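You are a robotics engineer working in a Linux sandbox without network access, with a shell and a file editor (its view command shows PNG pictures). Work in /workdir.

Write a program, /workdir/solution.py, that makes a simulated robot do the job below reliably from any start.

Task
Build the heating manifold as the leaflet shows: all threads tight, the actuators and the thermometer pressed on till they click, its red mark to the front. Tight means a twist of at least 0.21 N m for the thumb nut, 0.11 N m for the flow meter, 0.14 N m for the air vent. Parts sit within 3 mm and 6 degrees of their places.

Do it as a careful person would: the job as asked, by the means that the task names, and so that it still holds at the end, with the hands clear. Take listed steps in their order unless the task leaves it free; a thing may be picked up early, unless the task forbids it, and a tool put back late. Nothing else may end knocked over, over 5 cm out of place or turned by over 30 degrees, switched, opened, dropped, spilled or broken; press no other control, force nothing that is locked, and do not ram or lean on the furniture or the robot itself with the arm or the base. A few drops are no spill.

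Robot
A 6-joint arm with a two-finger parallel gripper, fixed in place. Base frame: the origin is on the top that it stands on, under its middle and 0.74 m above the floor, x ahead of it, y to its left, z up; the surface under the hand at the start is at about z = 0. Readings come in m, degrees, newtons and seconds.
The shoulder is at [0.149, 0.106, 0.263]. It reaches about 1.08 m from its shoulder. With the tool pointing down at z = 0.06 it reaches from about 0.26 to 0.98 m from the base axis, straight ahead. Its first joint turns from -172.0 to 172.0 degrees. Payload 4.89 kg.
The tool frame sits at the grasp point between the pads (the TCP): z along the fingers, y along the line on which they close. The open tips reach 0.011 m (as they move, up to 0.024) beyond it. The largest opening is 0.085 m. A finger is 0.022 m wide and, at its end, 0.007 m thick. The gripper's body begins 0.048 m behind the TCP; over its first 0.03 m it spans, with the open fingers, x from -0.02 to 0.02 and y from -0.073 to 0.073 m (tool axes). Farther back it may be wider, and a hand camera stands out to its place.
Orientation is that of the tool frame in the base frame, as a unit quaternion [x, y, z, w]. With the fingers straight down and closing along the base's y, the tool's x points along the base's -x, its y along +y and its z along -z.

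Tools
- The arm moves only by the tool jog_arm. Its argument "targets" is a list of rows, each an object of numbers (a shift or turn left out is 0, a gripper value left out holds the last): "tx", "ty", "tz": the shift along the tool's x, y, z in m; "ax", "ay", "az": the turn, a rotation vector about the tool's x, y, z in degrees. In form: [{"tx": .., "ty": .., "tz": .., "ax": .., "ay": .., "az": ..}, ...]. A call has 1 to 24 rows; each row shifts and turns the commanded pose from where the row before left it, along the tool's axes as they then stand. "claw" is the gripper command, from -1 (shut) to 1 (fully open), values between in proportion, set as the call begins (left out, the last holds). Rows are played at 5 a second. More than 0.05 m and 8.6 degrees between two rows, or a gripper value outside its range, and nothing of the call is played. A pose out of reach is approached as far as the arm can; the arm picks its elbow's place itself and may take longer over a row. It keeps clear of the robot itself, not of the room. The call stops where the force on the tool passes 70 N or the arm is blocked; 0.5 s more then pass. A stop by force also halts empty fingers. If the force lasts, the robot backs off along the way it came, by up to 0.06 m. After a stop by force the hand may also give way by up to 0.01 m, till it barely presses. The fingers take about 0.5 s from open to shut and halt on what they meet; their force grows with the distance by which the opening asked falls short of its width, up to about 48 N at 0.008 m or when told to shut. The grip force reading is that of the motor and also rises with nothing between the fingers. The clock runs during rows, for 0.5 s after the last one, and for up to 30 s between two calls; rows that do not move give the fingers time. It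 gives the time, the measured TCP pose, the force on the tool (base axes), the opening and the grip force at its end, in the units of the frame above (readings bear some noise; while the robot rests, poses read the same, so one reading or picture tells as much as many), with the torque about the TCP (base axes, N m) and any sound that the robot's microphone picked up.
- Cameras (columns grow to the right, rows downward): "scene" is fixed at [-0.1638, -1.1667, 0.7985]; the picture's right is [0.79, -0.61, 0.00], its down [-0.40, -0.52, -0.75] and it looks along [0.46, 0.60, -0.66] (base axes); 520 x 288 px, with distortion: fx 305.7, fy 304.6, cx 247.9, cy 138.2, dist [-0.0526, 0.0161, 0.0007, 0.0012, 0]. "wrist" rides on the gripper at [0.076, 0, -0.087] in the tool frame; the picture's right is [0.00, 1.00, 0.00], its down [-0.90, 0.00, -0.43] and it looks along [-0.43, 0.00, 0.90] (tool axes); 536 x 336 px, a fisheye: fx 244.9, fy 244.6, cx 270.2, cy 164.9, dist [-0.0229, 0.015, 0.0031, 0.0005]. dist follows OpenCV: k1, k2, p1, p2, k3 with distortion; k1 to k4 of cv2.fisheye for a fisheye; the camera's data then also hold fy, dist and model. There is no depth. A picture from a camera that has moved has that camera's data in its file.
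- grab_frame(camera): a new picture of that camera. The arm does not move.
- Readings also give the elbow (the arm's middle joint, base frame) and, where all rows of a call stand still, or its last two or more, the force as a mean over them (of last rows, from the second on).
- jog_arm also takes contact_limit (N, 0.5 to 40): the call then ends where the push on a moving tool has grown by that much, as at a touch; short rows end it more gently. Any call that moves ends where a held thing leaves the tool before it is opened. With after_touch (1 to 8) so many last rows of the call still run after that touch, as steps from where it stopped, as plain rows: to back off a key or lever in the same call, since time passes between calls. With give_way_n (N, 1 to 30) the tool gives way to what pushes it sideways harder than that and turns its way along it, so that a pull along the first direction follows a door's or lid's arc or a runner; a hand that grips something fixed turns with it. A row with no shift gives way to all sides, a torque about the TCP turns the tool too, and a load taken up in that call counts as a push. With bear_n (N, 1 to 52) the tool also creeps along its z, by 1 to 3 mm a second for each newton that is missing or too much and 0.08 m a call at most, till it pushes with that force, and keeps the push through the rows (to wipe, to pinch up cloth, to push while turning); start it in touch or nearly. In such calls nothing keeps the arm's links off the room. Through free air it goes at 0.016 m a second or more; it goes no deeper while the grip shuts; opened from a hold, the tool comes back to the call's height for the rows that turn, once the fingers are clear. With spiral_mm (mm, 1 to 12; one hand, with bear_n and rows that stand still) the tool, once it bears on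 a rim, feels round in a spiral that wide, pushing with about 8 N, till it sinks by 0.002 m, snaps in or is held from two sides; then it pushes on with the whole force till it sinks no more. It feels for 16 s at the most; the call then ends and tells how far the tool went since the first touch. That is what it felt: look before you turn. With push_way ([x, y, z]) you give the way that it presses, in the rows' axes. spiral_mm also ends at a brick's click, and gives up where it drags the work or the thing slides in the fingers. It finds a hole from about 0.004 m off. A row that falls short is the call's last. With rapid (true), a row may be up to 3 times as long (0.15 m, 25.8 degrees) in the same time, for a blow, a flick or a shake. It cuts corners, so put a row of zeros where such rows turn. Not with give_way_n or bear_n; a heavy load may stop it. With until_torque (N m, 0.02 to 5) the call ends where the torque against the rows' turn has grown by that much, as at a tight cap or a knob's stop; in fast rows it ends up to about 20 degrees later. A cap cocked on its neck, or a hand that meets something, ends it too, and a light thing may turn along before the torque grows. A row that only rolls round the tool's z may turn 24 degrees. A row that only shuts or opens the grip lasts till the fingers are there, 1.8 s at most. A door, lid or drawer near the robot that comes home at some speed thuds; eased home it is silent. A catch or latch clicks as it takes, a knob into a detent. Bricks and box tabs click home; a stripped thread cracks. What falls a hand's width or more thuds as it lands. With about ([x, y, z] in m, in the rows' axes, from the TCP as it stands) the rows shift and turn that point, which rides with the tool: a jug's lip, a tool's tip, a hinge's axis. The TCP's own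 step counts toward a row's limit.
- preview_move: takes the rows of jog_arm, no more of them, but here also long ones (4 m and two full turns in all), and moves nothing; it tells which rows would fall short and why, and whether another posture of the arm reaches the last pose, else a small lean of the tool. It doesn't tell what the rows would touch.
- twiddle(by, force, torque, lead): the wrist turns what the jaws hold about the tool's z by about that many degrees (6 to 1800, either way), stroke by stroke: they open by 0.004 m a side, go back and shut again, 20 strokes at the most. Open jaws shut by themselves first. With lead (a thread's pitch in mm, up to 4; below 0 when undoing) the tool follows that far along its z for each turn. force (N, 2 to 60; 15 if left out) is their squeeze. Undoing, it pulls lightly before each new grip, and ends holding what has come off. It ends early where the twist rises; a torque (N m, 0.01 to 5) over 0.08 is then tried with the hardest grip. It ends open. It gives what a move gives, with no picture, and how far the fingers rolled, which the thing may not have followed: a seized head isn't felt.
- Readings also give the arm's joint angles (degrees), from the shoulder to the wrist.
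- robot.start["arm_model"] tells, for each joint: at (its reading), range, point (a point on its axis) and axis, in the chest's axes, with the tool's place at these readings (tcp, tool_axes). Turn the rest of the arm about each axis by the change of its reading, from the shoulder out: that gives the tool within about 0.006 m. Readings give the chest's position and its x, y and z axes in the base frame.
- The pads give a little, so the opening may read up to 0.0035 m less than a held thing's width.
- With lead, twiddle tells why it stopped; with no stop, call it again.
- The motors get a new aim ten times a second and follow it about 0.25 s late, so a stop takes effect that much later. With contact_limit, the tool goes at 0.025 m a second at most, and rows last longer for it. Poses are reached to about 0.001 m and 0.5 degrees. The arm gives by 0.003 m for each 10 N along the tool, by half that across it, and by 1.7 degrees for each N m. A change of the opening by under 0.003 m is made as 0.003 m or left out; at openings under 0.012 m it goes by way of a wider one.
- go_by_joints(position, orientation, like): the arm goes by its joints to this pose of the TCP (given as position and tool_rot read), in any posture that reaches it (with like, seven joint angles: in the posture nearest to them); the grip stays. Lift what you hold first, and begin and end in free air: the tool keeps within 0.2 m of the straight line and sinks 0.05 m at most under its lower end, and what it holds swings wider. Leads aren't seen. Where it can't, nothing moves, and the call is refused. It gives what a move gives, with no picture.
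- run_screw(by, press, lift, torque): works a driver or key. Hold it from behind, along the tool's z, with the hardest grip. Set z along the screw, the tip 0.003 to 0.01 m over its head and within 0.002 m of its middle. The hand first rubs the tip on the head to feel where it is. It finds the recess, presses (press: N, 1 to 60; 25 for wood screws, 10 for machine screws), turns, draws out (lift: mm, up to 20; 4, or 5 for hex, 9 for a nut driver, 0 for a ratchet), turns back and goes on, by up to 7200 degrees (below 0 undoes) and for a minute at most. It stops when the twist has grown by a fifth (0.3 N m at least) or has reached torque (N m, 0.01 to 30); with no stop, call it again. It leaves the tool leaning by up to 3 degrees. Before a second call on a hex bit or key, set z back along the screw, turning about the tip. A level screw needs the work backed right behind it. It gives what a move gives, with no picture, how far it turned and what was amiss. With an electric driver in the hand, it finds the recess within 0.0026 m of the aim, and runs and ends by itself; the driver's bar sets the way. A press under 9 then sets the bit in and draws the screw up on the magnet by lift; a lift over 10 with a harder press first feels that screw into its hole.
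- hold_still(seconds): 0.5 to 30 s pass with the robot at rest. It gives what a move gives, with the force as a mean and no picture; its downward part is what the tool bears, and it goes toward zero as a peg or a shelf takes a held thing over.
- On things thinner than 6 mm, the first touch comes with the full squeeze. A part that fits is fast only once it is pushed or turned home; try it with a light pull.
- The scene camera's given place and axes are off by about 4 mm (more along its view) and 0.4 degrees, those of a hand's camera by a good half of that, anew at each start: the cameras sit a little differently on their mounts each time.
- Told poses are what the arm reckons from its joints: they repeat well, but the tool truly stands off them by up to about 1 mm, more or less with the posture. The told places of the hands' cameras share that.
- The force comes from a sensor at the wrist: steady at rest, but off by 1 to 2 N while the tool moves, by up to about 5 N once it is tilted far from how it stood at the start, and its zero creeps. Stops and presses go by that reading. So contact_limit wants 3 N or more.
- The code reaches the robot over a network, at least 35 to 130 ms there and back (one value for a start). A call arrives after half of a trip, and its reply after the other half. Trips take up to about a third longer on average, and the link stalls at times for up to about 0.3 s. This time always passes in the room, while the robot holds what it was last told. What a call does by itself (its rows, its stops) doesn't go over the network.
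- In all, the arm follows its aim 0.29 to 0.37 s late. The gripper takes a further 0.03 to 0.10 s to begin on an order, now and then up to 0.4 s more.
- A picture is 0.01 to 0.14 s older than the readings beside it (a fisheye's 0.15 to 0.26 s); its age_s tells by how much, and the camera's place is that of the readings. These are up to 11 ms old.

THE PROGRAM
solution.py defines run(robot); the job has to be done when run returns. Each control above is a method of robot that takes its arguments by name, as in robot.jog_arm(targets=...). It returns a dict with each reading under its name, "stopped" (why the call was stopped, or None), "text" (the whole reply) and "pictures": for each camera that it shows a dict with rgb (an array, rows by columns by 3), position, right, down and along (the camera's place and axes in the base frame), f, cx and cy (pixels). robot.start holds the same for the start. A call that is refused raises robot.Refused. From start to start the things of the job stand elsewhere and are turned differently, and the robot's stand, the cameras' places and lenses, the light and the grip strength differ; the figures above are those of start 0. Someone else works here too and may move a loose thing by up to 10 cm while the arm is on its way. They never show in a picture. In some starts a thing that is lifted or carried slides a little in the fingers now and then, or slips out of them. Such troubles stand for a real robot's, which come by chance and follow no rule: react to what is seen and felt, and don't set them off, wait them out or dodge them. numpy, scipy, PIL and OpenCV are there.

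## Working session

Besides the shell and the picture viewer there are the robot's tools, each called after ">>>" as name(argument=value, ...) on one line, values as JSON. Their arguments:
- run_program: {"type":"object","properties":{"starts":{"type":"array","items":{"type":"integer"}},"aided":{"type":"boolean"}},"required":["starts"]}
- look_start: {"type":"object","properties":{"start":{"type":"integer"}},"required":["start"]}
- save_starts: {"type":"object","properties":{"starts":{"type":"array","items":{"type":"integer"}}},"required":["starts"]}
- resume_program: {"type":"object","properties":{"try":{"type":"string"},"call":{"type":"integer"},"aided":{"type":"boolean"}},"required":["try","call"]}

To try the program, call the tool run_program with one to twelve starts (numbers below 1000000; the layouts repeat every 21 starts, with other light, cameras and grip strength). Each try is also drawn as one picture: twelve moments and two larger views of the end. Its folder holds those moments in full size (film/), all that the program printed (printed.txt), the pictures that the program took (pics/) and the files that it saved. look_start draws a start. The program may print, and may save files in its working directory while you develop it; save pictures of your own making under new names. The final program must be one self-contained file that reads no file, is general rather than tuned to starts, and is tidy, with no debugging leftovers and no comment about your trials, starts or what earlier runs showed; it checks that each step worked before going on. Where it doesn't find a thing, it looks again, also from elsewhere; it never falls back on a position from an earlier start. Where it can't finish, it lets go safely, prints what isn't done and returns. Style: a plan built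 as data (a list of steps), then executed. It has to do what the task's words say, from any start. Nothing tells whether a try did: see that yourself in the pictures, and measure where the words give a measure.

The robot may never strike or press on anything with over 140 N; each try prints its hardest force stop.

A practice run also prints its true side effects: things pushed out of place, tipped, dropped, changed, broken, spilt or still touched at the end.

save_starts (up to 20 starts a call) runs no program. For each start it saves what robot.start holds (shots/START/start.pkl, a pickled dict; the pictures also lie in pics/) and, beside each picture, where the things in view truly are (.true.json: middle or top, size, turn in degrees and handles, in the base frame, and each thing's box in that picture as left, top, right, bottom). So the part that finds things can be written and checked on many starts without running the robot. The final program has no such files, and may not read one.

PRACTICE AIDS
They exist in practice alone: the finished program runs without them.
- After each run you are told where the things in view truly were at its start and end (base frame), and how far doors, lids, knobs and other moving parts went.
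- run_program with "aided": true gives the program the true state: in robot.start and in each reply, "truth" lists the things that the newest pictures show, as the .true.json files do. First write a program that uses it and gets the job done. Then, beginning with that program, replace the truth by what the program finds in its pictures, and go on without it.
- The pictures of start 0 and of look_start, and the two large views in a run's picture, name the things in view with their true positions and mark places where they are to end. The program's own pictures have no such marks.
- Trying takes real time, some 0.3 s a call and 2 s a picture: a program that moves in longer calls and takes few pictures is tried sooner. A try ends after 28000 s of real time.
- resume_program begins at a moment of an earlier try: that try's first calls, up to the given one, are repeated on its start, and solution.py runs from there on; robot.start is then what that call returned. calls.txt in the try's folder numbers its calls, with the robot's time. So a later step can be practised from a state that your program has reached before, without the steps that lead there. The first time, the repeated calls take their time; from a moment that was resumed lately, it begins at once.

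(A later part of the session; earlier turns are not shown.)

```bash
cd /workdir; cat src/00_head.py src/10_geometry.py src/20_models.py src/25_plan.py
```

```text
"""Builds the heating manifold as its leaflet shows."""
import contextlib
import copy
import functools
import itertools
import math
from collections import Counter, namedtuple

import cv2
import numpy as np
from scipy.spatial.transform import Rotation

# ---------------------------------------------------------------- geometry
# Lengths are in mm and angles in degrees. A pose is a 4 x 4 matrix.

X, Y, Z = np.eye(3)
RED, BLUE, BRASS, GREY, ANY, WOOD = range(6)


def unit(v):
    return v / np.maximum(np.linalg.norm(v, axis=-1, keepdims=True), 1e-9)


def wrap(angle):
    return (angle + 180.0) % 360.0 - 180.0


def turn(vector):
    """Rotation matrix of a rotation vector."""
    return cv2.Rodrigues(np.radians(np.asarray(vector, float)))[0]


def turn_of(R):
    return Rotation.from_matrix(R).as_rotvec(degrees=True)


def angle_between(a, b):
    return math.degrees(math.acos(np.clip(unit(a) @ unit(b), -1, 1)))


def swing(a, b):
    """The least rotation that takes direction a to direction b."""
    axis = np.cross(a, b)
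    if np.linalg.norm(axis) < 1e-9:
        axis = np.cross(a, X if abs(unit(a)[0]) < 0.9 else Y)
    return turn(unit(axis) * angle_between(a, b))


def heading(v):
    return math.degrees(math.atan2(v[1], v[0]))


def pose(p=(0, 0, 0), R=None):
    T = np.eye(4)
    T[:3, 3] = p
    if R is not None:
        T[:3, :3] = R
    return T


def flat(x, y, z, yaw=0.0):
    return pose((x, y, z), turn(Z * yaw))


def inverse(T):
    return pose(-T[:3, :3].T @ T[:3, 3], T[:3, :3].T)


def apply(T, points):
    return np.asarray(points, float) @ T[:3, :3].T + T[:3, 3]


def shifted(T, shift):
    return pose(T[:3, 3] + shift, T[:3, :3])


def nudged(T, step):
    """T after a shift and a turn about its own origin, both in the outer frame's axes."""
    return pose(T[:3, 3] + step[:3], turn(step[3:6]) @ T[:3, :3])


def spread(a, b, gap):
    """Evenly spaced values strictly between a and b."""
    n = max(1, round(abs(b - a) / gap))
    return a + (np.arange(n) + 0.5) * (b - a) / n


def lattice(*ranges):
    """The points with whole coordinates in a box."""
    return np.array(list(itertools.product(*(range(low, high + 1) for low, high in ranges))), float)


def slab(origin, rays, low, high):
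    """Where rays enter and leave the layer low..high of one coordinate."""
    rays = np.where(np.abs(rays) < 1e-9, 1e-9, rays)
    a, b = (low - origin) / rays, (high - origin) / rays
    return np.minimum(a, b), np.maximum(a, b)


class Block:
    """A box. With drawn=False it hides and blocks things but lends no edges to a fit."""

    def __init__(self, xs, ys, zs, paint=ANY, drawn=True, at=None):
        self.low = np.array([min(xs), min(ys), min(zs)], float)
        self.high = np.array([max(xs), max(ys), max(zs)], float)
        self.paint, self.drawn = paint, drawn
        self.at = np.eye(4) if at is None else at

    def distance(self, points):
        out = np.maximum(self.low - points, points - self.high)
        return np.linalg.norm(np.maximum(out, 0), axis=-1) + np.minimum(out.max(-1), 0)

    def entry(self, eye, rays, shrink):
        shrink = np.minimum(shrink, (self.high - self.low) / 2)
        near, far = slab(eye, rays, self.low + shrink, self.high - shrink)
        near, far = near.max(-1), far.min(-1)
        return np.where((near < far) & (far > 0), near, np.inf)

    def edges(self, eye, gap):
        points, tangents = [], []
        for k in range(3):
            if self.high[k] - self.low[k] < 2:
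                continue
            along = spread(self.low[k] + 0.7, self.high[k] - 0.7, gap)
            i, j = (k + 1) % 3, (k + 2) % 3
            for a in {self.low[i], self.high[i]}:
                for b in {self.low[j], self.high[j]}:
                    line = np.empty((len(along), 3))
                    line[:, k], line[:, i], line[:, j] = along, a, b
                    points.append(line)
                    tangents.append(np.tile(np.eye(3)[k], (len(along), 1)))
        return np.vstack(points), np.vstack(tangents)

    def skin(self, gap):
        ticks = [np.linspace(a, b, max(2, math.ceil((b - a) / gap) + 1)) for a, b in zip(self.low, self.high)]
        grid = np.stack(np.meshgrid(*ticks), -1).reshape(-1, 3)
        return grid[self.distance(grid) > -1e-6]


class Round:
    """A cylinder or tube along z. rims tells which of its two ends show as edges."""

    def __init__(self, radius, zs, paint=ANY, bore=0.0, rims=(True, True), drawn=True, at=None):
        self.radius, self.bore, self.zs = radius, bore, zs
        self.low, self.high = np.array([-radius, -radius, zs[0]]), np.array([radius, radius, zs[1]])
        self.paint, self.rims, self.drawn = paint, rims, drawn
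        self.at = np.eye(4) if at is None else at

    def distance(self, points):
        side = np.hypot(points[..., 0], points[..., 1]) - self.radius
        end = np.maximum(self.zs[0] - points[..., 2], points[..., 2] - self.zs[1])
        return np.hypot(np.maximum(side, 0), np.maximum(end, 0)) + np.minimum(np.maximum(side, end), 0)

    def entry(self, eye, rays, shrink):
        a = rays[:, 0] ** 2 + rays[:, 1] ** 2 + 1e-12
        middle = -(rays[:, :2] @ eye[:2]) / a
        miss = eye[:2] @ eye[:2] - a * middle ** 2
        near, far = slab(eye[2], rays[:, 2], self.zs[0] + shrink, self.zs[1] - shrink)
        half = np.sqrt(np.maximum((self.radius - shrink) ** 2 - miss, 0) / a)
        near, far = np.maximum(near, middle - half), np.minimum(far, middle + half)
        if self.bore and shrink >= 0:
            half = np.sqrt(np.maximum((self.bore + shrink) ** 2 - miss, 0) / a)
            near = np.where(np.abs(near - middle) < half, middle + half, near)
        return np.where((near < far) & (far > 0), near, np.inf)

    def edges(self, eye, gap):
        points, tangents = [np.empty((0, 3))], [np.empty((0, 3))]
        for z, shows in zip(self.zs, self.rims):
            for radius in (self.radius, self.bore):
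                if shows and radius:
                    a = spread(0, 2 * np.pi, min(gap / radius, 0.4))
                    points.append(np.c_[radius * np.cos(a), radius * np.sin(a), np.full(len(a), z)])
                    tangents.append(np.c_[-np.sin(a), np.cos(a), 0 * a])
        off = math.hypot(eye[0], eye[1])
        if off > self.radius + 1 and self.zs[1] - self.zs[0] > 2.5:
            zs = spread(*self.zs, gap)
            for side in (-1, 1):
                a = math.atan2(eye[1], eye[0]) + side * math.acos(self.radius / off)
                points.append(np.c_[np.tile([self.radius * math.cos(a), self.radius * math.sin(a)], (len(zs), 1)), zs])
                tangents.append(np.tile(Z, (len(zs), 1)))
        return np.vstack(points), np.vstack(tangents)

    def skin(self, gap):
        a = spread(0, 2 * np.pi, min(gap / self.radius, 0.5))
        zs = np.linspace(*self.zs, max(2, math.ceil((self.zs[1] - self.zs[0]) / gap) + 1))
        return np.vstack([np.c_[self.radius * np.cos(a), self.radius * np.sin(a), np.full(len(a), z)] for z in zs])


def placed(solids, T, drawn=True):
    """Copies of the solids, carried along by T."""
    out = [copy.copy(solid) for solid in solids]
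    for solid in out:
        solid.at, solid.drawn = T @ solid.at, solid.drawn and drawn
    return out


def skin_of(solids, gap):
    return np.vstack([apply(solid.at, solid.skin(gap)) for solid in solids])


def first_hit(solids, eye, rays, shrink=0.0):
    """For each ray, how far off the first solid is and its index (-1 for none)."""
    depth, index = np.full(len(rays), np.inf), np.full(len(rays), -1)
    for k, solid in enumerate(solids):
        R = solid.at[:3, :3]
        t = solid.entry((eye - solid.at[:3, 3]) @ R, rays @ R, shrink)
        index[t < depth] = k
        depth = np.minimum(depth, t)
    return depth, index


class Crowd:
    """Many solids, with quick ways to single out those that matter."""

    def __init__(self, solids):
        self.solids = list(solids)
        middles = np.array([apply(solid.at, (solid.low + solid.high) / 2) for solid in self.solids])
        halves = np.array([np.abs(solid.at[:3, :3]) @ (solid.high - solid.low) / 2 for solid in self.solids])
        self.low, self.high = middles - halves, middles + halves

    def _gaps(self, low, high):
        """For each solid, a lower bound on its distance from a box."""
        return np.linalg.norm(np.maximum(np.maximum(self.low - high, low - self.high), 0), axis=-1)

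    def in_line(self, eye, point, radius):
        """The solids that may show in front of or behind a ball."""
        line = point + np.arange(-np.linalg.norm(point - eye), 120, 20)[:, None, None] * unit(point - eye)
        return [self.solids[k] for k in np.flatnonzero(self._gaps(line, line).min(0) < radius + 10)]

    def _distances(self, k, points):
        solid = self.solids[k]
        return solid.distance((points - solid.at[:3, 3]) @ solid.at[:3, :3])

    def room(self, points):
        """For each point, its distance from the nearest solid."""
        return np.min([self._distances(k, points) for k in range(len(self.solids))], axis=0)

    def tops(self, points, below):
        """For each point, the top of the highest solid over or under it that ends below some height."""
        heights = np.zeros(len(points))
        near = np.all((self.low < points.max(0))[:, :2] & (self.high > points.min(0))[:, :2], axis=1)
        for k in np.flatnonzero(near & (self.high[:, 2] < below)):
            over = self._distances(k, points * (1, 1, 0) + Z * self.high[k, 2]) < 0.2
            heights = np.maximum(heights, over * self.high[k, 2])
        return heights

    def clearance(self, points, enough):
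        """The least distance between the points and the solids, up to enough."""
        gaps = self._gaps(points.min(0), points.max(0))
        for k in np.argsort(gaps):
            if gaps[k] > max(enough, 0):
                break
            enough = min(enough, self._distances(k, points).min())
        return enough
# ---------------------------------------------------------------- the things
# The kit's frame lies on the table under the plate's middle, x to the back, y to the left.

def tip_reach(opening):
    """How far the finger tips reach beyond the TCP."""
    return math.sqrt(57.5 ** 2 - (opening / 2 - 5.5) ** 2) - 32.7


def hand_solids(opening, with_camera=True):
    """The hand in the tool frame."""
    y, tip = opening / 2, tip_reach(opening)
    solids = [Block((-20, 20), (-38, 38), (-80, -48))]
    for s in (-1, 1):
        solids += [Block((-11, 11), (s * y, s * (y + 7.5)), (tip - 38, tip)),
                   Block((-8, 8), (s * y, s * (y + 14)), (tip - 38, tip - 17)),
                   Block((-19, 19), (s * y, s * (y + 16)), (-50, tip - 38)),
                   Block((-14, 14), (s * y, s * (y + 32)), (tip - 60, tip - 42)),
                   Block((-19, 19), (s * 20, s * max(66, y + 32)), (-92, tip - 58))]
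    if with_camera:
        solids += [Round(40, (-290, -78)), Block((62, 100), (-20, 20), (-120, -80)), Block((-58, -35), (-22, 22), (-128, -82))]
    return solids


BOARD_TOP, CRADLE_TOP, BAR_HEIGHT = 12.0, 35.0, 36.0
CIRCUITS = (25, -25, -75)
TABLE = Block((-430, 362), (-610, 630), (-30, 0))
BOARD = Block((-168, 168), (-430, 448), (0, BOARD_TOP))
RACK = Block((-150, 150), (-209.5, -181.5), (BOARD_TOP, 27), WOOD)
LEAFLET = Block((0, 130), (-200, 225), (0, 315), at=pose((175, 0, 0), turn(Y * 30)))
BERTHS = np.array([(7, 244.5, 47), (7, 324.5, 47)])
CRADLES = [Block((x + e * 102, x + e * 126), (y + a, y + b), (BOARD_TOP, top), WOOD)
           for x, y, z in BERTHS for e in (-1, 1) for a, b, top in ((-27, -19, z), (-19, 19, CRADLE_TOP), (19, 27, z))]
ROBOT_STAND = [Block((-100, 152), (-219, 132), (64, 102)), Round(105, (0, 64)), Round(30, (100, 900), at=pose((-60, -180, 0)))]


def plate_solids():
    solids = [Block((-94.5, 94.5), (-150, 150), (BOARD_TOP, 16), GREY)]
    for e, paint in ((-1, BLUE), (1, RED)):
        solids += [Block((e * 77, e * 91.3), (-30, 30), (16, 16.01), paint),
                   Block((-71.8, 71.8), (e * 103.2, e * 144.8), (16, 41.2), GREY),
                   Block((-26, 26), (e * 103.2, e * 127), (41.2, 61.3), GREY),
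                   Round(3.9, (61.3, 97), GREY, at=pose((0, e * 115, 0)))]
        for f in (-1, 1):
            solids += [Block((e * 63.8, e * 72.1), (f * 103.2, f * 127), (41.2, 52.6), paint),
                       Block((e * 24, e * 31.4), (f * 136.4, f * 145), (41.2, 51), paint),
                       Block((e * 58.5, e * 66), (f * 136.4, f * 145), (41.2, 51), paint)]
    return solids


def bar_solids(paint, first_port, other_ports):
    """A bar lies along x with its union toward +x."""
    lengthwise = pose((0, 0, 18), turn(Y * 90))
    solids = [Block((-135, 135), (-18, 18), (3, 33)), Block((-135, 135), (-15, 15), (0, BAR_HEIGHT), GREY),
              Block((-86.5, 86.5), (-18.05, 18.05), (14.1, 21.9), paint),
              Round(14, (135, 161), BRASS, drawn=False, at=lengthwise), Round(12, (-141, -135), BRASS, drawn=False, at=lengthwise)]
    solids += [Block((x - 1.7, x + 1.7), (-15.05, 15.05), (30, BAR_HEIGHT + 0.05), paint) for x in (-98.4, 96.3)]
    solids += placed(first_port, pose((75, 0, BAR_HEIGHT)))
    for x in CIRCUITS:
        solids += placed(other_ports, pose((x, 0, BAR_HEIGHT))) + placed(OUTLET, pose((x, 0, 0)))
    return solids


class Kind:
    """A sort of part, in a frame at the middle of its foot.

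    The fingers close along its y, on the stretch hold = (width, from z, to z). symmetry is the least
    turn about z that leaves it alike (0: any); a reversible part is the same upside down. marks are
    regions whose colour tells which way round it lies. It is gripped by asking for squeeze less than its
    width, fitted with the hand leaning by most_lean at the most, and may be put down at the tilts in rests."""

    def __init__(self, name, solids, paint, hold, symmetry=0, reversible=False, in_rack=None, marks=(), squeeze=9, most_lean=62, rests=(0,)):
        self.name, self.solids, self.paint, self.hold = name, solids, paint, hold
        self.symmetry, self.reversible, self.in_rack = symmetry, reversible, in_rack
        self.squeeze, self.most_lean, self.rests = squeeze, most_lean, rests
        self.skin = skin_of(solids, 5)
        low, high = self.skin.min(0), self.skin.max(0)
        self.long = high[0] - low[0] > 100
        self.middle = np.array([0, 0, (max(low[2], 0) + high[2]) / 2])
        self.radius = np.linalg.norm(self.skin - self.middle, axis=1).max()
        self.halo = Block(*zip(low - 4, high + 4)).skin(np.prod(high - low + 8) ** (1 / 3) / 10)
        self.probes = np.vstack([self.halo] + [apply(s.at, (s.low + s.high) / 4 + s.skin(12) / 2) for s in solids if s.paint in (RED, BLUE)]
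                                + [mark.skin(3) for mark in marks])
        self.paints = np.array([solid.paint for solid in solids] + [paint])


PLATE = Kind("base plate", plate_solids(), GREY, None, symmetry=360)
BOSS = [Round(11.1, (0, 10), BRASS, bore=8.8)]
VALVE = [Round(14.3, (0, 10), BRASS), Round(12.2, (10, 12), BRASS, rims=(False, True)), Round(1.5, (12, 15), GREY, drawn=False)]
OUTLET = [Round(15, (-8, 0), BRASS, drawn=False), Round(13.2, (-18, -8), BRASS, rims=(True, False))]
UNION = [Block((146, 158), (-7, 7), (14, 24))]
POCKET = [Round(8.9, (0, 15.7), BRASS, bore=5.5)]
FLOW_BAR = Kind("flow bar", bar_solids(RED, POCKET, BOSS), GREY, (36, 13, 33), symmetry=360, marks=UNION, rests=(0, 35, 122))
RETURN_BAR = Kind("return bar", bar_solids(BLUE, BOSS, VALVE), GREY, (36, 13, 33), symmetry=360, marks=UNION, rests=(0, 35, 122))
BARS = (FLOW_BAR, RETURN_BAR)
STRAP = Kind("clamp strap", [Block((-67, 67), (-12, 12), (12.5, 12.5), GREY), Round(4.1, (12.5, 12.51), GREY, rims=(False, True)),
                             Block((-67, 67), (-12, 12), (8, 12.4), GREY, drawn=False)]
             + [Block((e * 64, e * 67), (-12, 12), (0, 8), drawn=False) for e in (-1, 1)], GREY, (24, 3, 12.5), symmetry=180)
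NUT = Kind("thumb nut", [Round(8, (0, 6), BRASS, bore=3.8), Round(14.9, (6, 16), BRASS, bore=3.8)], BRASS, (29.5, 6.5, 16),
           most_lean=22, rests=(0, 15, 30, 60, 90, 180))
METER = Kind("flow meter", [Round(8, (0, 8), BRASS, drawn=False), Round(10, (8, 15), BRASS, drawn=False), Round(10.7, (15, 32), GREY),
                            Round(7, (32, 52), GREY, rims=(False, False)), Round(7, (52, 61), rims=(False, True))], GREY, (21.4, 23, 32),
             in_rack=19, most_lean=3, rests=(0, 90))
LOCK_RING = Kind("lock ring", [Round(15, (0, 22), RED, bore=12.3)], RED, (30, 7, 22), reversible=True, squeeze=5, rests=(0, 15, 90))
VENT = Kind("air vent", [Round(8, (0, 8), BRASS), Round(10.3, (8, 16), BRASS, drawn=False), Round(15, (16, 47.6), BRASS),
                         Round(12.8, (47.6, 50), BRASS, rims=(False, True)), Round(4.3, (50, 58), GREY)], BRASS, (30, 31, 47.6),
            in_rack=19, most_lean=3, rests=(0, 90))
THERMOMETER = Kind("thermometer", [Round(5, (0, 14.5), BRASS), Round(20, (14.5, 25)), Round(18.6, (24, 25.2), GREY, rims=(False, True)),
                                   Round(1.5, (25, 25.4), rims=(False, True))], GREY, (40, 16, 25.2),
                   symmetry=360, in_rack=15, most_lean=22, rests=(44, 60, 75, 180))
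ADAPTER = Kind("adapter ring", [Round(21.6, (0, 3), GREY, bore=14.9), Round(17.4, (3, 12), GREY, bore=14.9)], GREY, (34.8, 4.5, 12),
               squeeze=5, most_lean=22, rests=(0, 15, 30, 45, 60, 70, 180))
ACTUATOR = Kind("valve actuator", [Round(21.7, (0, 16), GREY), Round(21.7, (16, 43), GREY, rims=(False, False)),
                                   Round(19.2, (43, 47.4), GREY, rims=(False, True)), Round(8.6, (47.4, 50.6), BLUE)], GREY, (43.4, 26, 43),
                most_lean=52, rests=(0, 15, 90))
# ---------------------------------------------------------------- the plan
# A step brings a part to its seat, given in the frame of its host. Coming down, the part meets what it
# goes over at the height entry above the seat and comes to a halt at halt; from there it may have to be
# screwed or pressed home.

Step = namedtuple("Step", "kind host seat entry halt finish", defaults=(0, None))
Screw = namedtuple("Screw", "lead torque")
Press = namedtuple("Press", "forces")
CLICK = Press((32, 42, 52))

PLAN = [
    Step(FLOW_BAR, PLATE, flat(45, 0, 41.2, 90), entry=20),
    Step(RETURN_BAR, PLATE, flat(-45, 0, 41.2, 90), entry=20),
    *[Step(STRAP, PLATE, flat(0, y, 69.2), entry=22) for y in (115, -115)],
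    *[Step(NUT, PLATE, flat(0, y, 82), entry=15, halt=7.5, finish=Screw(1.25, 0.36)) for y in (115, -115)],
    *[Step(METER, FLOW_BAR, flat(x, 0, 39), entry=7, halt=6, finish=Screw(2, 0.24)) for x in CIRCUITS],
    *[Step(LOCK_RING, FLOW_BAR, flat(x, 0, 36), entry=65) for x in CIRCUITS],
    Step(VENT, RETURN_BAR, flat(75, 0, 39), entry=7, halt=6, finish=Screw(2, 0.28)),
    Step(THERMOMETER, FLOW_BAR, flat(75, 0, 39.7, 90), entry=12, halt=11, finish=CLICK),
    *[Step(ADAPTER, RETURN_BAR, flat(x, 0, 36), entry=15) for x in CIRCUITS],
    *[Step(ACTUATOR, RETURN_BAR, flat(x, 0, 40), entry=11, halt=2, finish=CLICK) for x in CIRCUITS],
]
PARTS = Counter(step.kind for step in PLAN)
```

```bash
cd /workdir; cat src/30_vision.py
```

```text
# ---------------------------------------------------------------- seeing

class View:
    """A picture with its camera. mount corrects the camera's told place, in the camera's axes, and gains its colour cast."""

    def __init__(self, picture, mount, gains, tool, opening):
        self.rgb = picture["rgb"]
        u, _, v = np.linalg.svd(np.array([picture["right"], picture["down"], picture["along"]], float).T)
        self.told = pose(np.array(picture["position"]) * 1000, u @ v)
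        self.focal = np.array([picture["f"], picture["fy"]], float)
        self.centre = np.array([picture["cx"], picture["cy"]], float)
        self.lens = np.array(picture["dist"], float)
        self.tool, self.of_changes = tool, False
        self.remount(mount)
        self.usable = self._usable(opening)
        self.rebalance(gains)

    def remount(self, mount):
        self.T = self.told @ mount
        self.eye = self.T[:3, 3]

    def rebalance(self, gains):
        r, g, b = cv2.split(np.float32(np.minimum(self.rgb * gains, 255)))
        self.tones = np.dstack([0.3 * r + 0.55 * g + 0.15 * b, 1.2 * (r - g), 1.5 * (g - b)])
        self.dimness = 10 + 0.3 * np.median(self.tones[self.usable > 0, 0])
        scale = np.float32(self.usable / (self.tones[..., 0] + self.dimness))[..., None]
        self.slopes = [cv2.Sobel(self.tones, -1, dx, 1 - dx, scale=1 / 8) * scale for dx in (1, 0)]
        self.paints = self._paints(*(cv2.GaussianBlur(c, (0, 0), 0.6) for c in (r, g, b)))
        self.may_be = self.paints.copy()  # brass in a glare shows white
        self.may_be[..., BRASS] = np.maximum(self.paints[..., BRASS], np.clip((self.tones[..., 0] - 200) / 30, 0, 0.8))

    def _usable(self, opening):
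        """Pixels that show the room, not the lens's rim or the hand."""
        mask = np.zeros(self.rgb.shape[:2], np.uint8)
        mask[3:-3, 3:-3] = 1
        v, u = np.indices(mask.shape)
        mask[np.hypot(u - self.centre[0], v - self.centre[1]) > 1.04 * self.focal[0]] = 0
        mask[self.shadow(placed(hand_solids(opening, with_camera=False), self.tool))] = 0
        return mask

    def shadow(self, solids):
        """The pixels that some solids take up."""
        mask = np.zeros(self.rgb.shape[:2], np.uint8)
        for solid in solids:
            corners = self.project(apply(solid.at, solid.skin(max(12, np.max(solid.high - solid.low) / 8))))
            cv2.fillConvexPoly(mask, cv2.convexHull(np.round(corners).astype(np.int32)), 1)
        return cv2.dilate(mask, np.ones((5, 5), np.uint8)) > 0

    def _usual(self, image, share):
        """What an image of values from 0 to 1 mostly is around each pixel, but at least a share of what it is on wood."""
        wood = max(np.percentile(image[self.usable > 0], 70), 0.2)
        coarse = np.where(self.usable > 0, image, wood)[2::4, 2::4]
        around = cv2.medianBlur(np.uint8(np.clip(coarse, 0, 1) * 255), 25).astype(np.float32) / 255
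        return np.maximum(cv2.resize(around, image.shape[::-1]), share * wood)

    def _paints(self, r, g, b):
        """How surely each pixel is red, blue, brass or grey (white and black too), as against the wood around it."""
        warmth, light = (r - b) / (r + 12), r / 255
        wood = self._usual(warmth, 0.6)
        red = np.clip(((r - g) / (r + 12) - 0.6 * wood - 0.15) / 0.15, 0, 1)
        blue = np.clip(((b - r) / (b + 12) - 0.15) / 0.15, 0, 1)
        brass = np.clip(((g - b) / (g + 12) - 0.7 * wood - 0.11) / 0.12, 0, 1 - red)
        grey = np.maximum((0.85 - warmth / wood) / 0.35, (0.55 - light / self._usual(light, 0.2)) / 0.15)
        return np.dstack([red, blue, brass, np.clip(grey, 0, (1 - red - brass) * (1 - blue))]).astype(np.float32)

    def without(self, earlier, distance):
        """This view with its colours blanked wherever an earlier one from the same place shows the same."""
        rays = self.rays(np.dstack(np.indices(self.usable.shape)[::-1]))
        old = earlier.sample(earlier.tones, earlier.project(self.eye + distance * rays)).reshape(self.tones.shape)
        off = np.linalg.norm(self.tones - np.clip(self.tones, cv2.erode(old, None), cv2.dilate(old, None)), axis=-1) / (old[..., 0] + self.dimness)
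        changed = cv2.morphologyEx(np.float32(cv2.medianBlur(off, 3) > 0.06), cv2.MORPH_CLOSE, np.ones((5, 5)))[..., None]
        view = copy.copy(self)
        view.of_changes, view.paints, view.may_be = True, self.may_be * changed, self.may_be * changed
        return view

    def looks_on(self, block, frame):
        """The pixels whose rays meet the top of a block."""
        v, u = np.mgrid[2:self.rgb.shape[0]:4, 2:self.rgb.shape[1]:4]
        rays = self.rays(np.c_[u.ravel(), v.ravel()]) @ frame[:3, :3]
        hit = np.isfinite(block.entry(apply(inverse(frame), self.eye), rays, 10.0))
        return cv2.resize(np.uint8(hit.reshape(u.shape)), self.rgb.shape[1::-1], interpolation=cv2.INTER_NEAREST)

    def project(self, points, T=None):
        T = self.T if T is None else T
        x, y, z = np.moveaxis((points - T[:3, 3]) @ T[:3, :3], -1, 0)
        k, r = self.lens, np.hypot(x, y) + 1e-9
        a = np.minimum(np.arctan2(r, z), 1.5)
        a2 = a * a
        scale = a * (1 + a2 * (k[0] + a2 * (k[1] + a2 * (k[2] + a2 * k[3])))) / r
        return np.stack([x * scale, y * scale], -1) * self.focal + self.centre

    def rays(self, pixels):
        plain = ((np.asarray(pixels, float) - self.centre) / self.focal).reshape(-1, 1, 2)
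        plain = cv2.fisheye.undistortPoints(plain, np.eye(3), self.lens).reshape(-1, 2)
        return unit(np.c_[plain, np.ones(len(plain))]) @ self.T[:3, :3].T

    def sample(self, image, pixels):
        """The image's values at an array of pixel positions (0 outside)."""
        where = np.asarray(pixels, np.float32).reshape(-1, 2)
        count = len(where)
        where = np.vstack([where, np.zeros((-count % 512 or 512, 2), np.float32)]).reshape(-1, 512, 2)
        values = cv2.remap(image, where, None, cv2.INTER_LINEAR)
        return values.reshape(-1, *image.shape[2:])[:count].reshape(np.shape(pixels)[:-1] + image.shape[2:])

    def shows(self, points):
        return self.sample(self.usable, self.project(points)) > 0


class Outline:
    """The edges of a model that one view should show, and how strong the picture's edges are near them."""
    STEP = 0.5

    def __init__(self, view, solids, T, reach, gap, cover=()):
        self.view = view
        eye = apply(inverse(T), view.eye)
        points, tangents = [], []
        for solid in solids:
            if solid.drawn:
                p, t = solid.edges(apply(inverse(solid.at), eye), gap)
                points.append(apply(solid.at, p))
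                tangents.append(t @ solid.at[:3, :3].T)
        points, tangents = np.vstack(points), np.vstack(tangents)
        keep = np.flatnonzero(view.shows(apply(T, points)))
        rays, depth = unit(points[keep] - eye), np.linalg.norm(points[keep] - eye, axis=1)
        seen = first_hit(solids, eye, rays, 0.15)[0] > depth - 0.5
        seen &= first_hit(cover, view.eye, rays @ T[:3, :3].T, -1.0)[0] > depth - 4
        self.keep = keep = keep[seen]
        self.points = points[keep]
        self.pixels = view.project(apply(T, self.points))
        along = unit(view.project(apply(T, self.points + 0.1 * tangents[keep])) - self.pixels)
        self.normals = along[:, ::-1] * (1, -1)
        self.offsets = np.arange(-reach, reach + 0.01, self.STEP)
        across = np.arange(-reach - 0.5, reach + 0.51, self.STEP)
        grid = self.pixels[:, None] + across[:, None] * self.normals[:, None]
        tones = sum(view.sample(view.tones, grid + side * along[:, None]) for side in (-1, 0, 1)) / 3
        self.change = np.linalg.norm(tones[:, 2:] - tones[:, :-2], axis=-1) / (tones[:, 1:-1, 0] + view.dimness)
        self.change *= view.sample(view.usable, grid[:, 1:-1])

    def misses(self, T, camera=None):
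        """How far, across the edges, the model at T lies from where this outline was drawn."""
        return np.sum((self.view.project(apply(T, self.points), camera) - self.pixels) * self.normals, -1)

    def merits(self, T, shifts):
        """For each shift of the model at T, how much of the outline then lies on edges of the picture."""
        pixels = self.view.project(apply(T, self.points) + shifts[:, None])
        across = sum(self.view.sample(self.view.slopes[k], pixels) * self.normals[:, k, None] for k in (0, 1))
        change = np.sum(across ** 2, axis=-1)
        return np.sum(change / (change + 0.1 ** 2), axis=1)

    def peaks(self):
        """The picture's edges on each normal: their offsets and weights (0 where there is none)."""
        before, here, after = self.change[:, :-2], self.change[:, 1:-1], self.change[:, 2:]
        bend = np.minimum(before - 2 * here + after, -1e-6)
        offsets = self.offsets[1:-1] + self.STEP * np.clip(0.5 * (before - after) / bend, -0.5, 0.5)
        return offsets, (here > before) * (here >= after) * here ** 2 / (here ** 2 + 0.05 ** 2)

    def matches(self, misses, width):
        """The edge that each point is drawn to from where it lies now, and the weight of that match."""
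        offsets, weights = self.peaks()
        weights = weights * np.exp(-0.5 * ((offsets - misses[:, None]) / width) ** 2)
        rows, best = np.arange(len(weights)), weights.argmax(1)
        return offsets[rows, best], weights[rows, best]


def solve(outlines, misses_of, sigma, widths, start=None):
    """Finds the parameters that lay the outlines on the pictures' edges.

    misses_of(x) gives each outline's misses; sigma is how far each parameter may be from start."""
    sigma = np.asarray(sigma, float)
    free = np.flatnonzero(sigma)
    start = np.zeros(len(sigma)) if start is None else start
    x, now = np.zeros(len(sigma)), np.concatenate(misses_of(np.zeros(len(sigma))))
    slopes = np.stack([(np.concatenate(misses_of(np.eye(len(sigma))[k] * 0.05)) - now) / 0.05 for k in free], 1)
    for width in widths:
        misses = misses_of(x)
        found = [outline.matches(m, width) for outline, m in zip(outlines, misses)]
        errors = np.concatenate([f[0] for f in found]) - np.concatenate(misses)
        weights = np.concatenate([f[1] for f in found])
        prior = sigma[free] ** -2.0
        normal = slopes.T @ (weights[:, None] * slopes) + np.diag(prior)
        x[free] += np.linalg.solve(normal, slopes.T @ (weights * errors) - prior * (x - start)[free])
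    return x


def calibrate(views, T):
    """Fits the plate's place and the camera's true mount together, from views at several rolls."""
    mount = np.eye(4)
    for reach, widths in ((7, (4, 3, 2)), (3, (1.5, 1, 1)), (2, (0.8, 0.7, 0.6))):
        outlines = [Outline(view, PLATE.solids, T, reach, 3) for view in views]

        def misses_of(x):
            return [outline.misses(nudged(T, x[:6]), view.T @ nudged(np.eye(4), x[6:12] + np.r_[x[12 + 3 * k:15 + 3 * k], 0, 0, 0]))
                    for k, (view, outline) in enumerate(zip(views, outlines))]

        told = np.r_[np.zeros(6), -mount[:3, 3], -turn_of(mount[:3, :3]), np.zeros(3 * len(views))]
        x = solve(outlines, misses_of, [5, 5, 0.1, 0, 0, 1] + [1, 1, 1, 0.1, 0.1, 0.1] + [0.08] * 3 * len(views), widths, told)
        T, mount = nudged(T, x[:6]), mount @ nudged(np.eye(4), x[6:12])
        for view in views:
            view.remount(mount)
    return T, mount


def white_balance(views, T):
    """The gains for red, green and blue that give the plate at T its own grey."""
    points = apply(T, np.mgrid[-60:61:5, -80:81:5, 16:17].reshape(3, -1).T)
    colours = np.vstack([view.sample(view.rgb, view.project(points))[view.shows(points)] for view in views]) + 0.5
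    colours = colours[colours.max(1) <= np.percentile(colours.max(1), 60)]
    gains = (0.96, 1, 1.025) / np.mean(colours / colours[:, 1:2], axis=0)
    return gains / gains.min()


class Sighting:
    """Lays the model of one kind of part on some views, near a given place."""

    def __init__(self, views, kind, near, others, most=2):
        self.kind, self.others, self.gap = kind, others, 4 if kind.long else 2.5
        middle = apply(near, kind.middle)
        shares = {view: view.shows(apply(near, kind.halo[::7])).mean() for view in views}
        views = [view for view in views if shares[view] > 0.3]
        self.views = sorted(views, key=lambda view: np.sum((view.eye - middle) ** 2 * (2, 2, 1)) / shares[view] ** 3 / (1 + view.of_changes))[:most]
        self.covers = [others.in_line(view.eye, middle, kind.radius + 10) for view in self.views]

    def _outlines(self, T, reach):
        return [Outline(view, self.kind.solids, T, reach, self.gap, cover) for view, cover in zip(self.views, self.covers)]

    def fit(self, T, sigma, reaches=(6, 2.5), axes=np.eye(3)):
        """The pose near T that suits the pictures' edges; sigma holds three shifts and three turns in the given axes."""
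        middle, total = pose(self.kind.middle), np.zeros(6)
        for reach in reaches if self.views else ():
            def moved(x):
                return nudged(T @ middle, np.r_[axes @ x[:3], axes @ x[3:]]) @ inverse(middle)

            outlines = self._outlines(T, reach)
            x = solve(outlines, lambda x: [o.misses(moved(x)) for o in outlines], sigma, reach * np.array([0.55, 0.4, 0.3]), -total)
            T, total = moved(x), total + x
        return T

    def likeliest(self, T, shifts, count):
        """T at those few of some shifts where the pictures have the most edges along the part's."""
        merits, picks = sum((outline.merits(T, shifts) for outline in self._outlines(T, 1)), -1e-6 * np.linalg.norm(shifts, axis=1)), []
        for _ in range(count):
            picks.append(shifts[merits.argmax()])
            merits[np.linalg.norm(shifts - picks[-1], axis=1) < 1.9] = -1
        return [shifted(T, shift) for shift in picks]

    def settle(self, T, sigma, reach):
        """The best fit within some reach of T on its level."""
        starts = self.likeliest(T, lattice((-reach, reach), (-reach, reach), (0, 0)), 3)
        return max((self.fit(start, sigma, (3, 2)) for start in starts), key=self.score)

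    def _colour_match(self, T, shifts):
        """For each shift of T: how well the part's colours fill its shape and end at its border."""
        right, judged = 0.0, 10.0
        points, middle = apply(T, self.kind.probes), apply(T, self.kind.middle)
        for view, cover in zip(self.views, self.covers):
            eye, rays = apply(inverse(T), view.eye), unit(points - view.eye)
            depth, index = first_hit(self.kind.solids, eye, rays @ T[:3, :3], 0.8)
            around = first_hit(self.kind.solids, eye, rays @ T[:3, :3], -2.0)[1] < 0
            counts = (around | (index >= 0)) & (self.kind.paints[index] != ANY) & (first_hit(cover, view.eye, rays)[0] >= depth - 4)
            pixels = view.project(points[counts]) + (view.project(middle + shifts) - view.project(middle))[:, None]
            seen = view.sample(view.usable, pixels)
            inside, outside = (seen * view.sample(paints, pixels)[:, np.arange(counts.sum()), self.kind.paints[index[counts]]]
                               for paints in (view.may_be, view.paints))
            right = right + inside @ ~around[counts]
            judged = judged + (0.2 + 0.8 * seen) @ ~around[counts] + outside @ around[counts]
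        return right / judged * np.ones(len(shifts))

    def align(self, T, reach, axes=(X, Y)):
        """The best colour match, and the pose for it, among shifts of T along two axes."""
        steps = np.linspace(-reach, reach, 9)
        shifts = (steps[:, None, None] * axes[0] + steps[:, None] * axes[1]).reshape(-1, 3)
        match = self._colour_match(T, shifts) - 1e-3 * np.linalg.norm(shifts, axis=1)
        return match.max(), shifted(T, shifts[match.argmax()])

    def edge_match(self, T):
        """How well the pictures show the part's edges at T, from 0 to 1."""
        return np.concatenate([[0.0] * 3] + [o.matches(np.zeros(len(o.points)), 0.7)[1] for o in self._outlines(T, 2)]).mean()

    def score(self, T):
        """How well the views bear the part out at T, from 0 to 1, by its colours and its edges."""
        return (self._colour_match(T, np.zeros((1, 3)))[0] + self.edge_match(T)) / 2


def fit_held(view, kind, T, tip):
    """The pose of a held part that was at T, but may have slid or tipped between the fingers."""
    sighting, axes = Sighting([view], kind, T, Crowd(ROBOT_STAND)), view.tool[:3, :3]
    pivot, found = view.tool @ pose(Z * (tip - 4)), []
    for by in (0, -6, 6, -13, 13):
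        tipped = pivot @ pose(R=turn(Y * by)) @ inverse(pivot) @ T
        for start in [tipped] + sighting.likeliest(tipped, lattice((-7, 7), (-1, 1), (-5, 15)) @ axes.T, 3):
            fitted = sighting.fit(start, (1, 0.7, 1, 0.1, 0.7, 0.1), (3, 2), axes)
            x, _, z = (start - tipped)[:3, 3] @ axes
            found.append((sighting.edge_match(fitted) - 0.015 * abs(x) - 0.015 * min(abs(z), 4) - 0.1 * (by != 0), fitted))
    return max(found, key=lambda pair: pair[0])[1]


def toward_mark(view, T):
    """The thermometer's pose, turned about its stem so that x points from the hub to the red mark; None if they don't show."""
    grid = np.dstack(np.mgrid[-18:18.1:0.25, -18:18.1:0.25])
    points = apply(T, np.dstack([grid, grid[..., 0] * 0 + THERMOMETER.hold[2]]))
    tones = view.sample(view.tones, view.project(points))
    light, red = tones[..., 0], tones[..., 1] / (tones[..., 0] + view.dimness)

    def within(point, radius):
        return np.linalg.norm(grid - point, axis=-1) < radius

    def blob(image, size, where, radius):
        smooth = cv2.GaussianBlur(image, (0, 0), 4 * size) * where
        weights = np.maximum(image - smooth.max() / 2, 0) * within(grid.reshape(-1, 2)[smooth.argmax()], radius) + 1e-9
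        return np.tensordot(weights, grid, 2) / weights.sum(), smooth.max()

    hub = blob(np.median(light) - light - np.maximum(tones[..., 1], 0), 0.8, within(0, 5), 2.5)[0]
    mark, redness = blob(red - np.median(red), 1.5, within(hub, 14) & ~within(hub, 7), 7.5)
    if redness < 0.06 or abs(np.linalg.norm(mark - hub) - 11) > 1.5 or not view.shows(points[within(mark, 4)]).all():
        return None
    return T @ flat(0, 0, 0, heading(mark - hub))


class Chart:
    """The colours that views agree on over a level of some frame, leaving out what known solids account for."""

    def __init__(self, views, weights, frame, extent, height, cell):
        self.frame, self.height, self.cell = frame, height, cell
        self.xs, self.ys = np.meshgrid(np.arange(*extent[0], cell), np.arange(*extent[1], cell), indexing="ij")
        points = apply(frame, np.dstack([self.xs, self.ys, self.xs * 0 + height]))
        total, seen = 0.0, 0.01
        for view, weight in zip(views, weights):
            pixels = view.project(points).astype(np.float32)
            steep = unit(np.float32(view.eye - points))[..., 2:] ** 5
            weight = cv2.remap(weight, pixels, None, cv2.INTER_NEAREST) * steep
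            total, seen = total + weight * cv2.remap(view.paints, pixels, None, cv2.INTER_LINEAR), seen + weight
        self.paints = total / seen

    def spots(self, paint):
        """Small patches of one colour, as rows of score, x, y, z and yaw."""
        near, wide = (cv2.GaussianBlur(self.paints[..., paint], (0, 0), size / self.cell) for size in (10, 25))
        scores = near - wide
        i, j = np.nonzero((scores > 0.1) & (scores >= cv2.dilate(scores, np.ones((5, 5)))))
        return np.c_[scores[i, j], self.xs[i, j], self.ys[i, j], i * 0 + self.height, i * 0]

    def shapes(self, kind):
        """Places and turns where the colours suit a long part seen from above, as rows like those of spots."""
        top = kind.halo[kind.halo[:, 2] == kind.halo[:, 2].max()]
        probes = np.vstack([top * (0.93, 0.75, 1), top[::2] * (1.1, 1.3, 1)])
        index = first_hit(kind.solids, Z * 5000, unit(probes - Z * 5000))[1]
        groups = np.where(index < 0, -1, kind.paints[index])
        worth = [(-1 if g < 0 else 1 if g == kind.paint else 0.4) / np.sum(groups == g) for g in groups]
        pad, size = math.ceil(1.4 * kind.radius / self.cell), math.ceil(20 / self.cell)
        level = np.pad(self.paints, ((pad, pad), (pad, pad), (0, 1)))
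        i, j = np.nonzero(cv2.blur(self.paints[..., kind.paint] + self.paints[..., BRASS], (size, size)) > 0.5)
        cells = np.ravel_multi_index((i, j, 0 * i), level.shape)[:, None]
        found = []
        for yaw in range(0, kind.symmetry, 6):
            di, dj = np.round(probes @ turn(Z * yaw)[:2].T / self.cell).astype(int).T + pad
            scores = level.take(cells + np.ravel_multi_index((di, dj, kind.paints[index]), level.shape)) @ np.float32(worth)
            found.append(np.c_[scores, self.xs[i, j], self.ys[i, j], i * 0 + self.height, i * 0 + yaw][scores > 0.2])
        return np.vstack(found)

    def best(self, rows, count, length=25, width=25):
        """The poses of the best rows, no two within that length and width of each other at about one height."""
        places = []
        while len(rows) and len(places) < count:
            row = rows[rows[:, 0].argmax()]
            places.append(self.frame @ flat(*row[1:]))
            rows = rows[np.any(np.abs((rows[:, 1:4] - row[1:4]) @ turn(Z * row[4])) > (length, width, 40), axis=1)]
        return places


def unexplained(view, solids, within=1):
    """For each colour, the pixels where it can't be owed to one of the solids."""
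    solids = [] if view.of_changes else solids
    free = view.usable * within * ~view.shadow([solid for solid in solids if solid.paint == ANY])
    return np.dstack([free * ~view.shadow([s for s in solids if s.paint == paint]) for paint in range(ANY)]).astype(np.float32)
```

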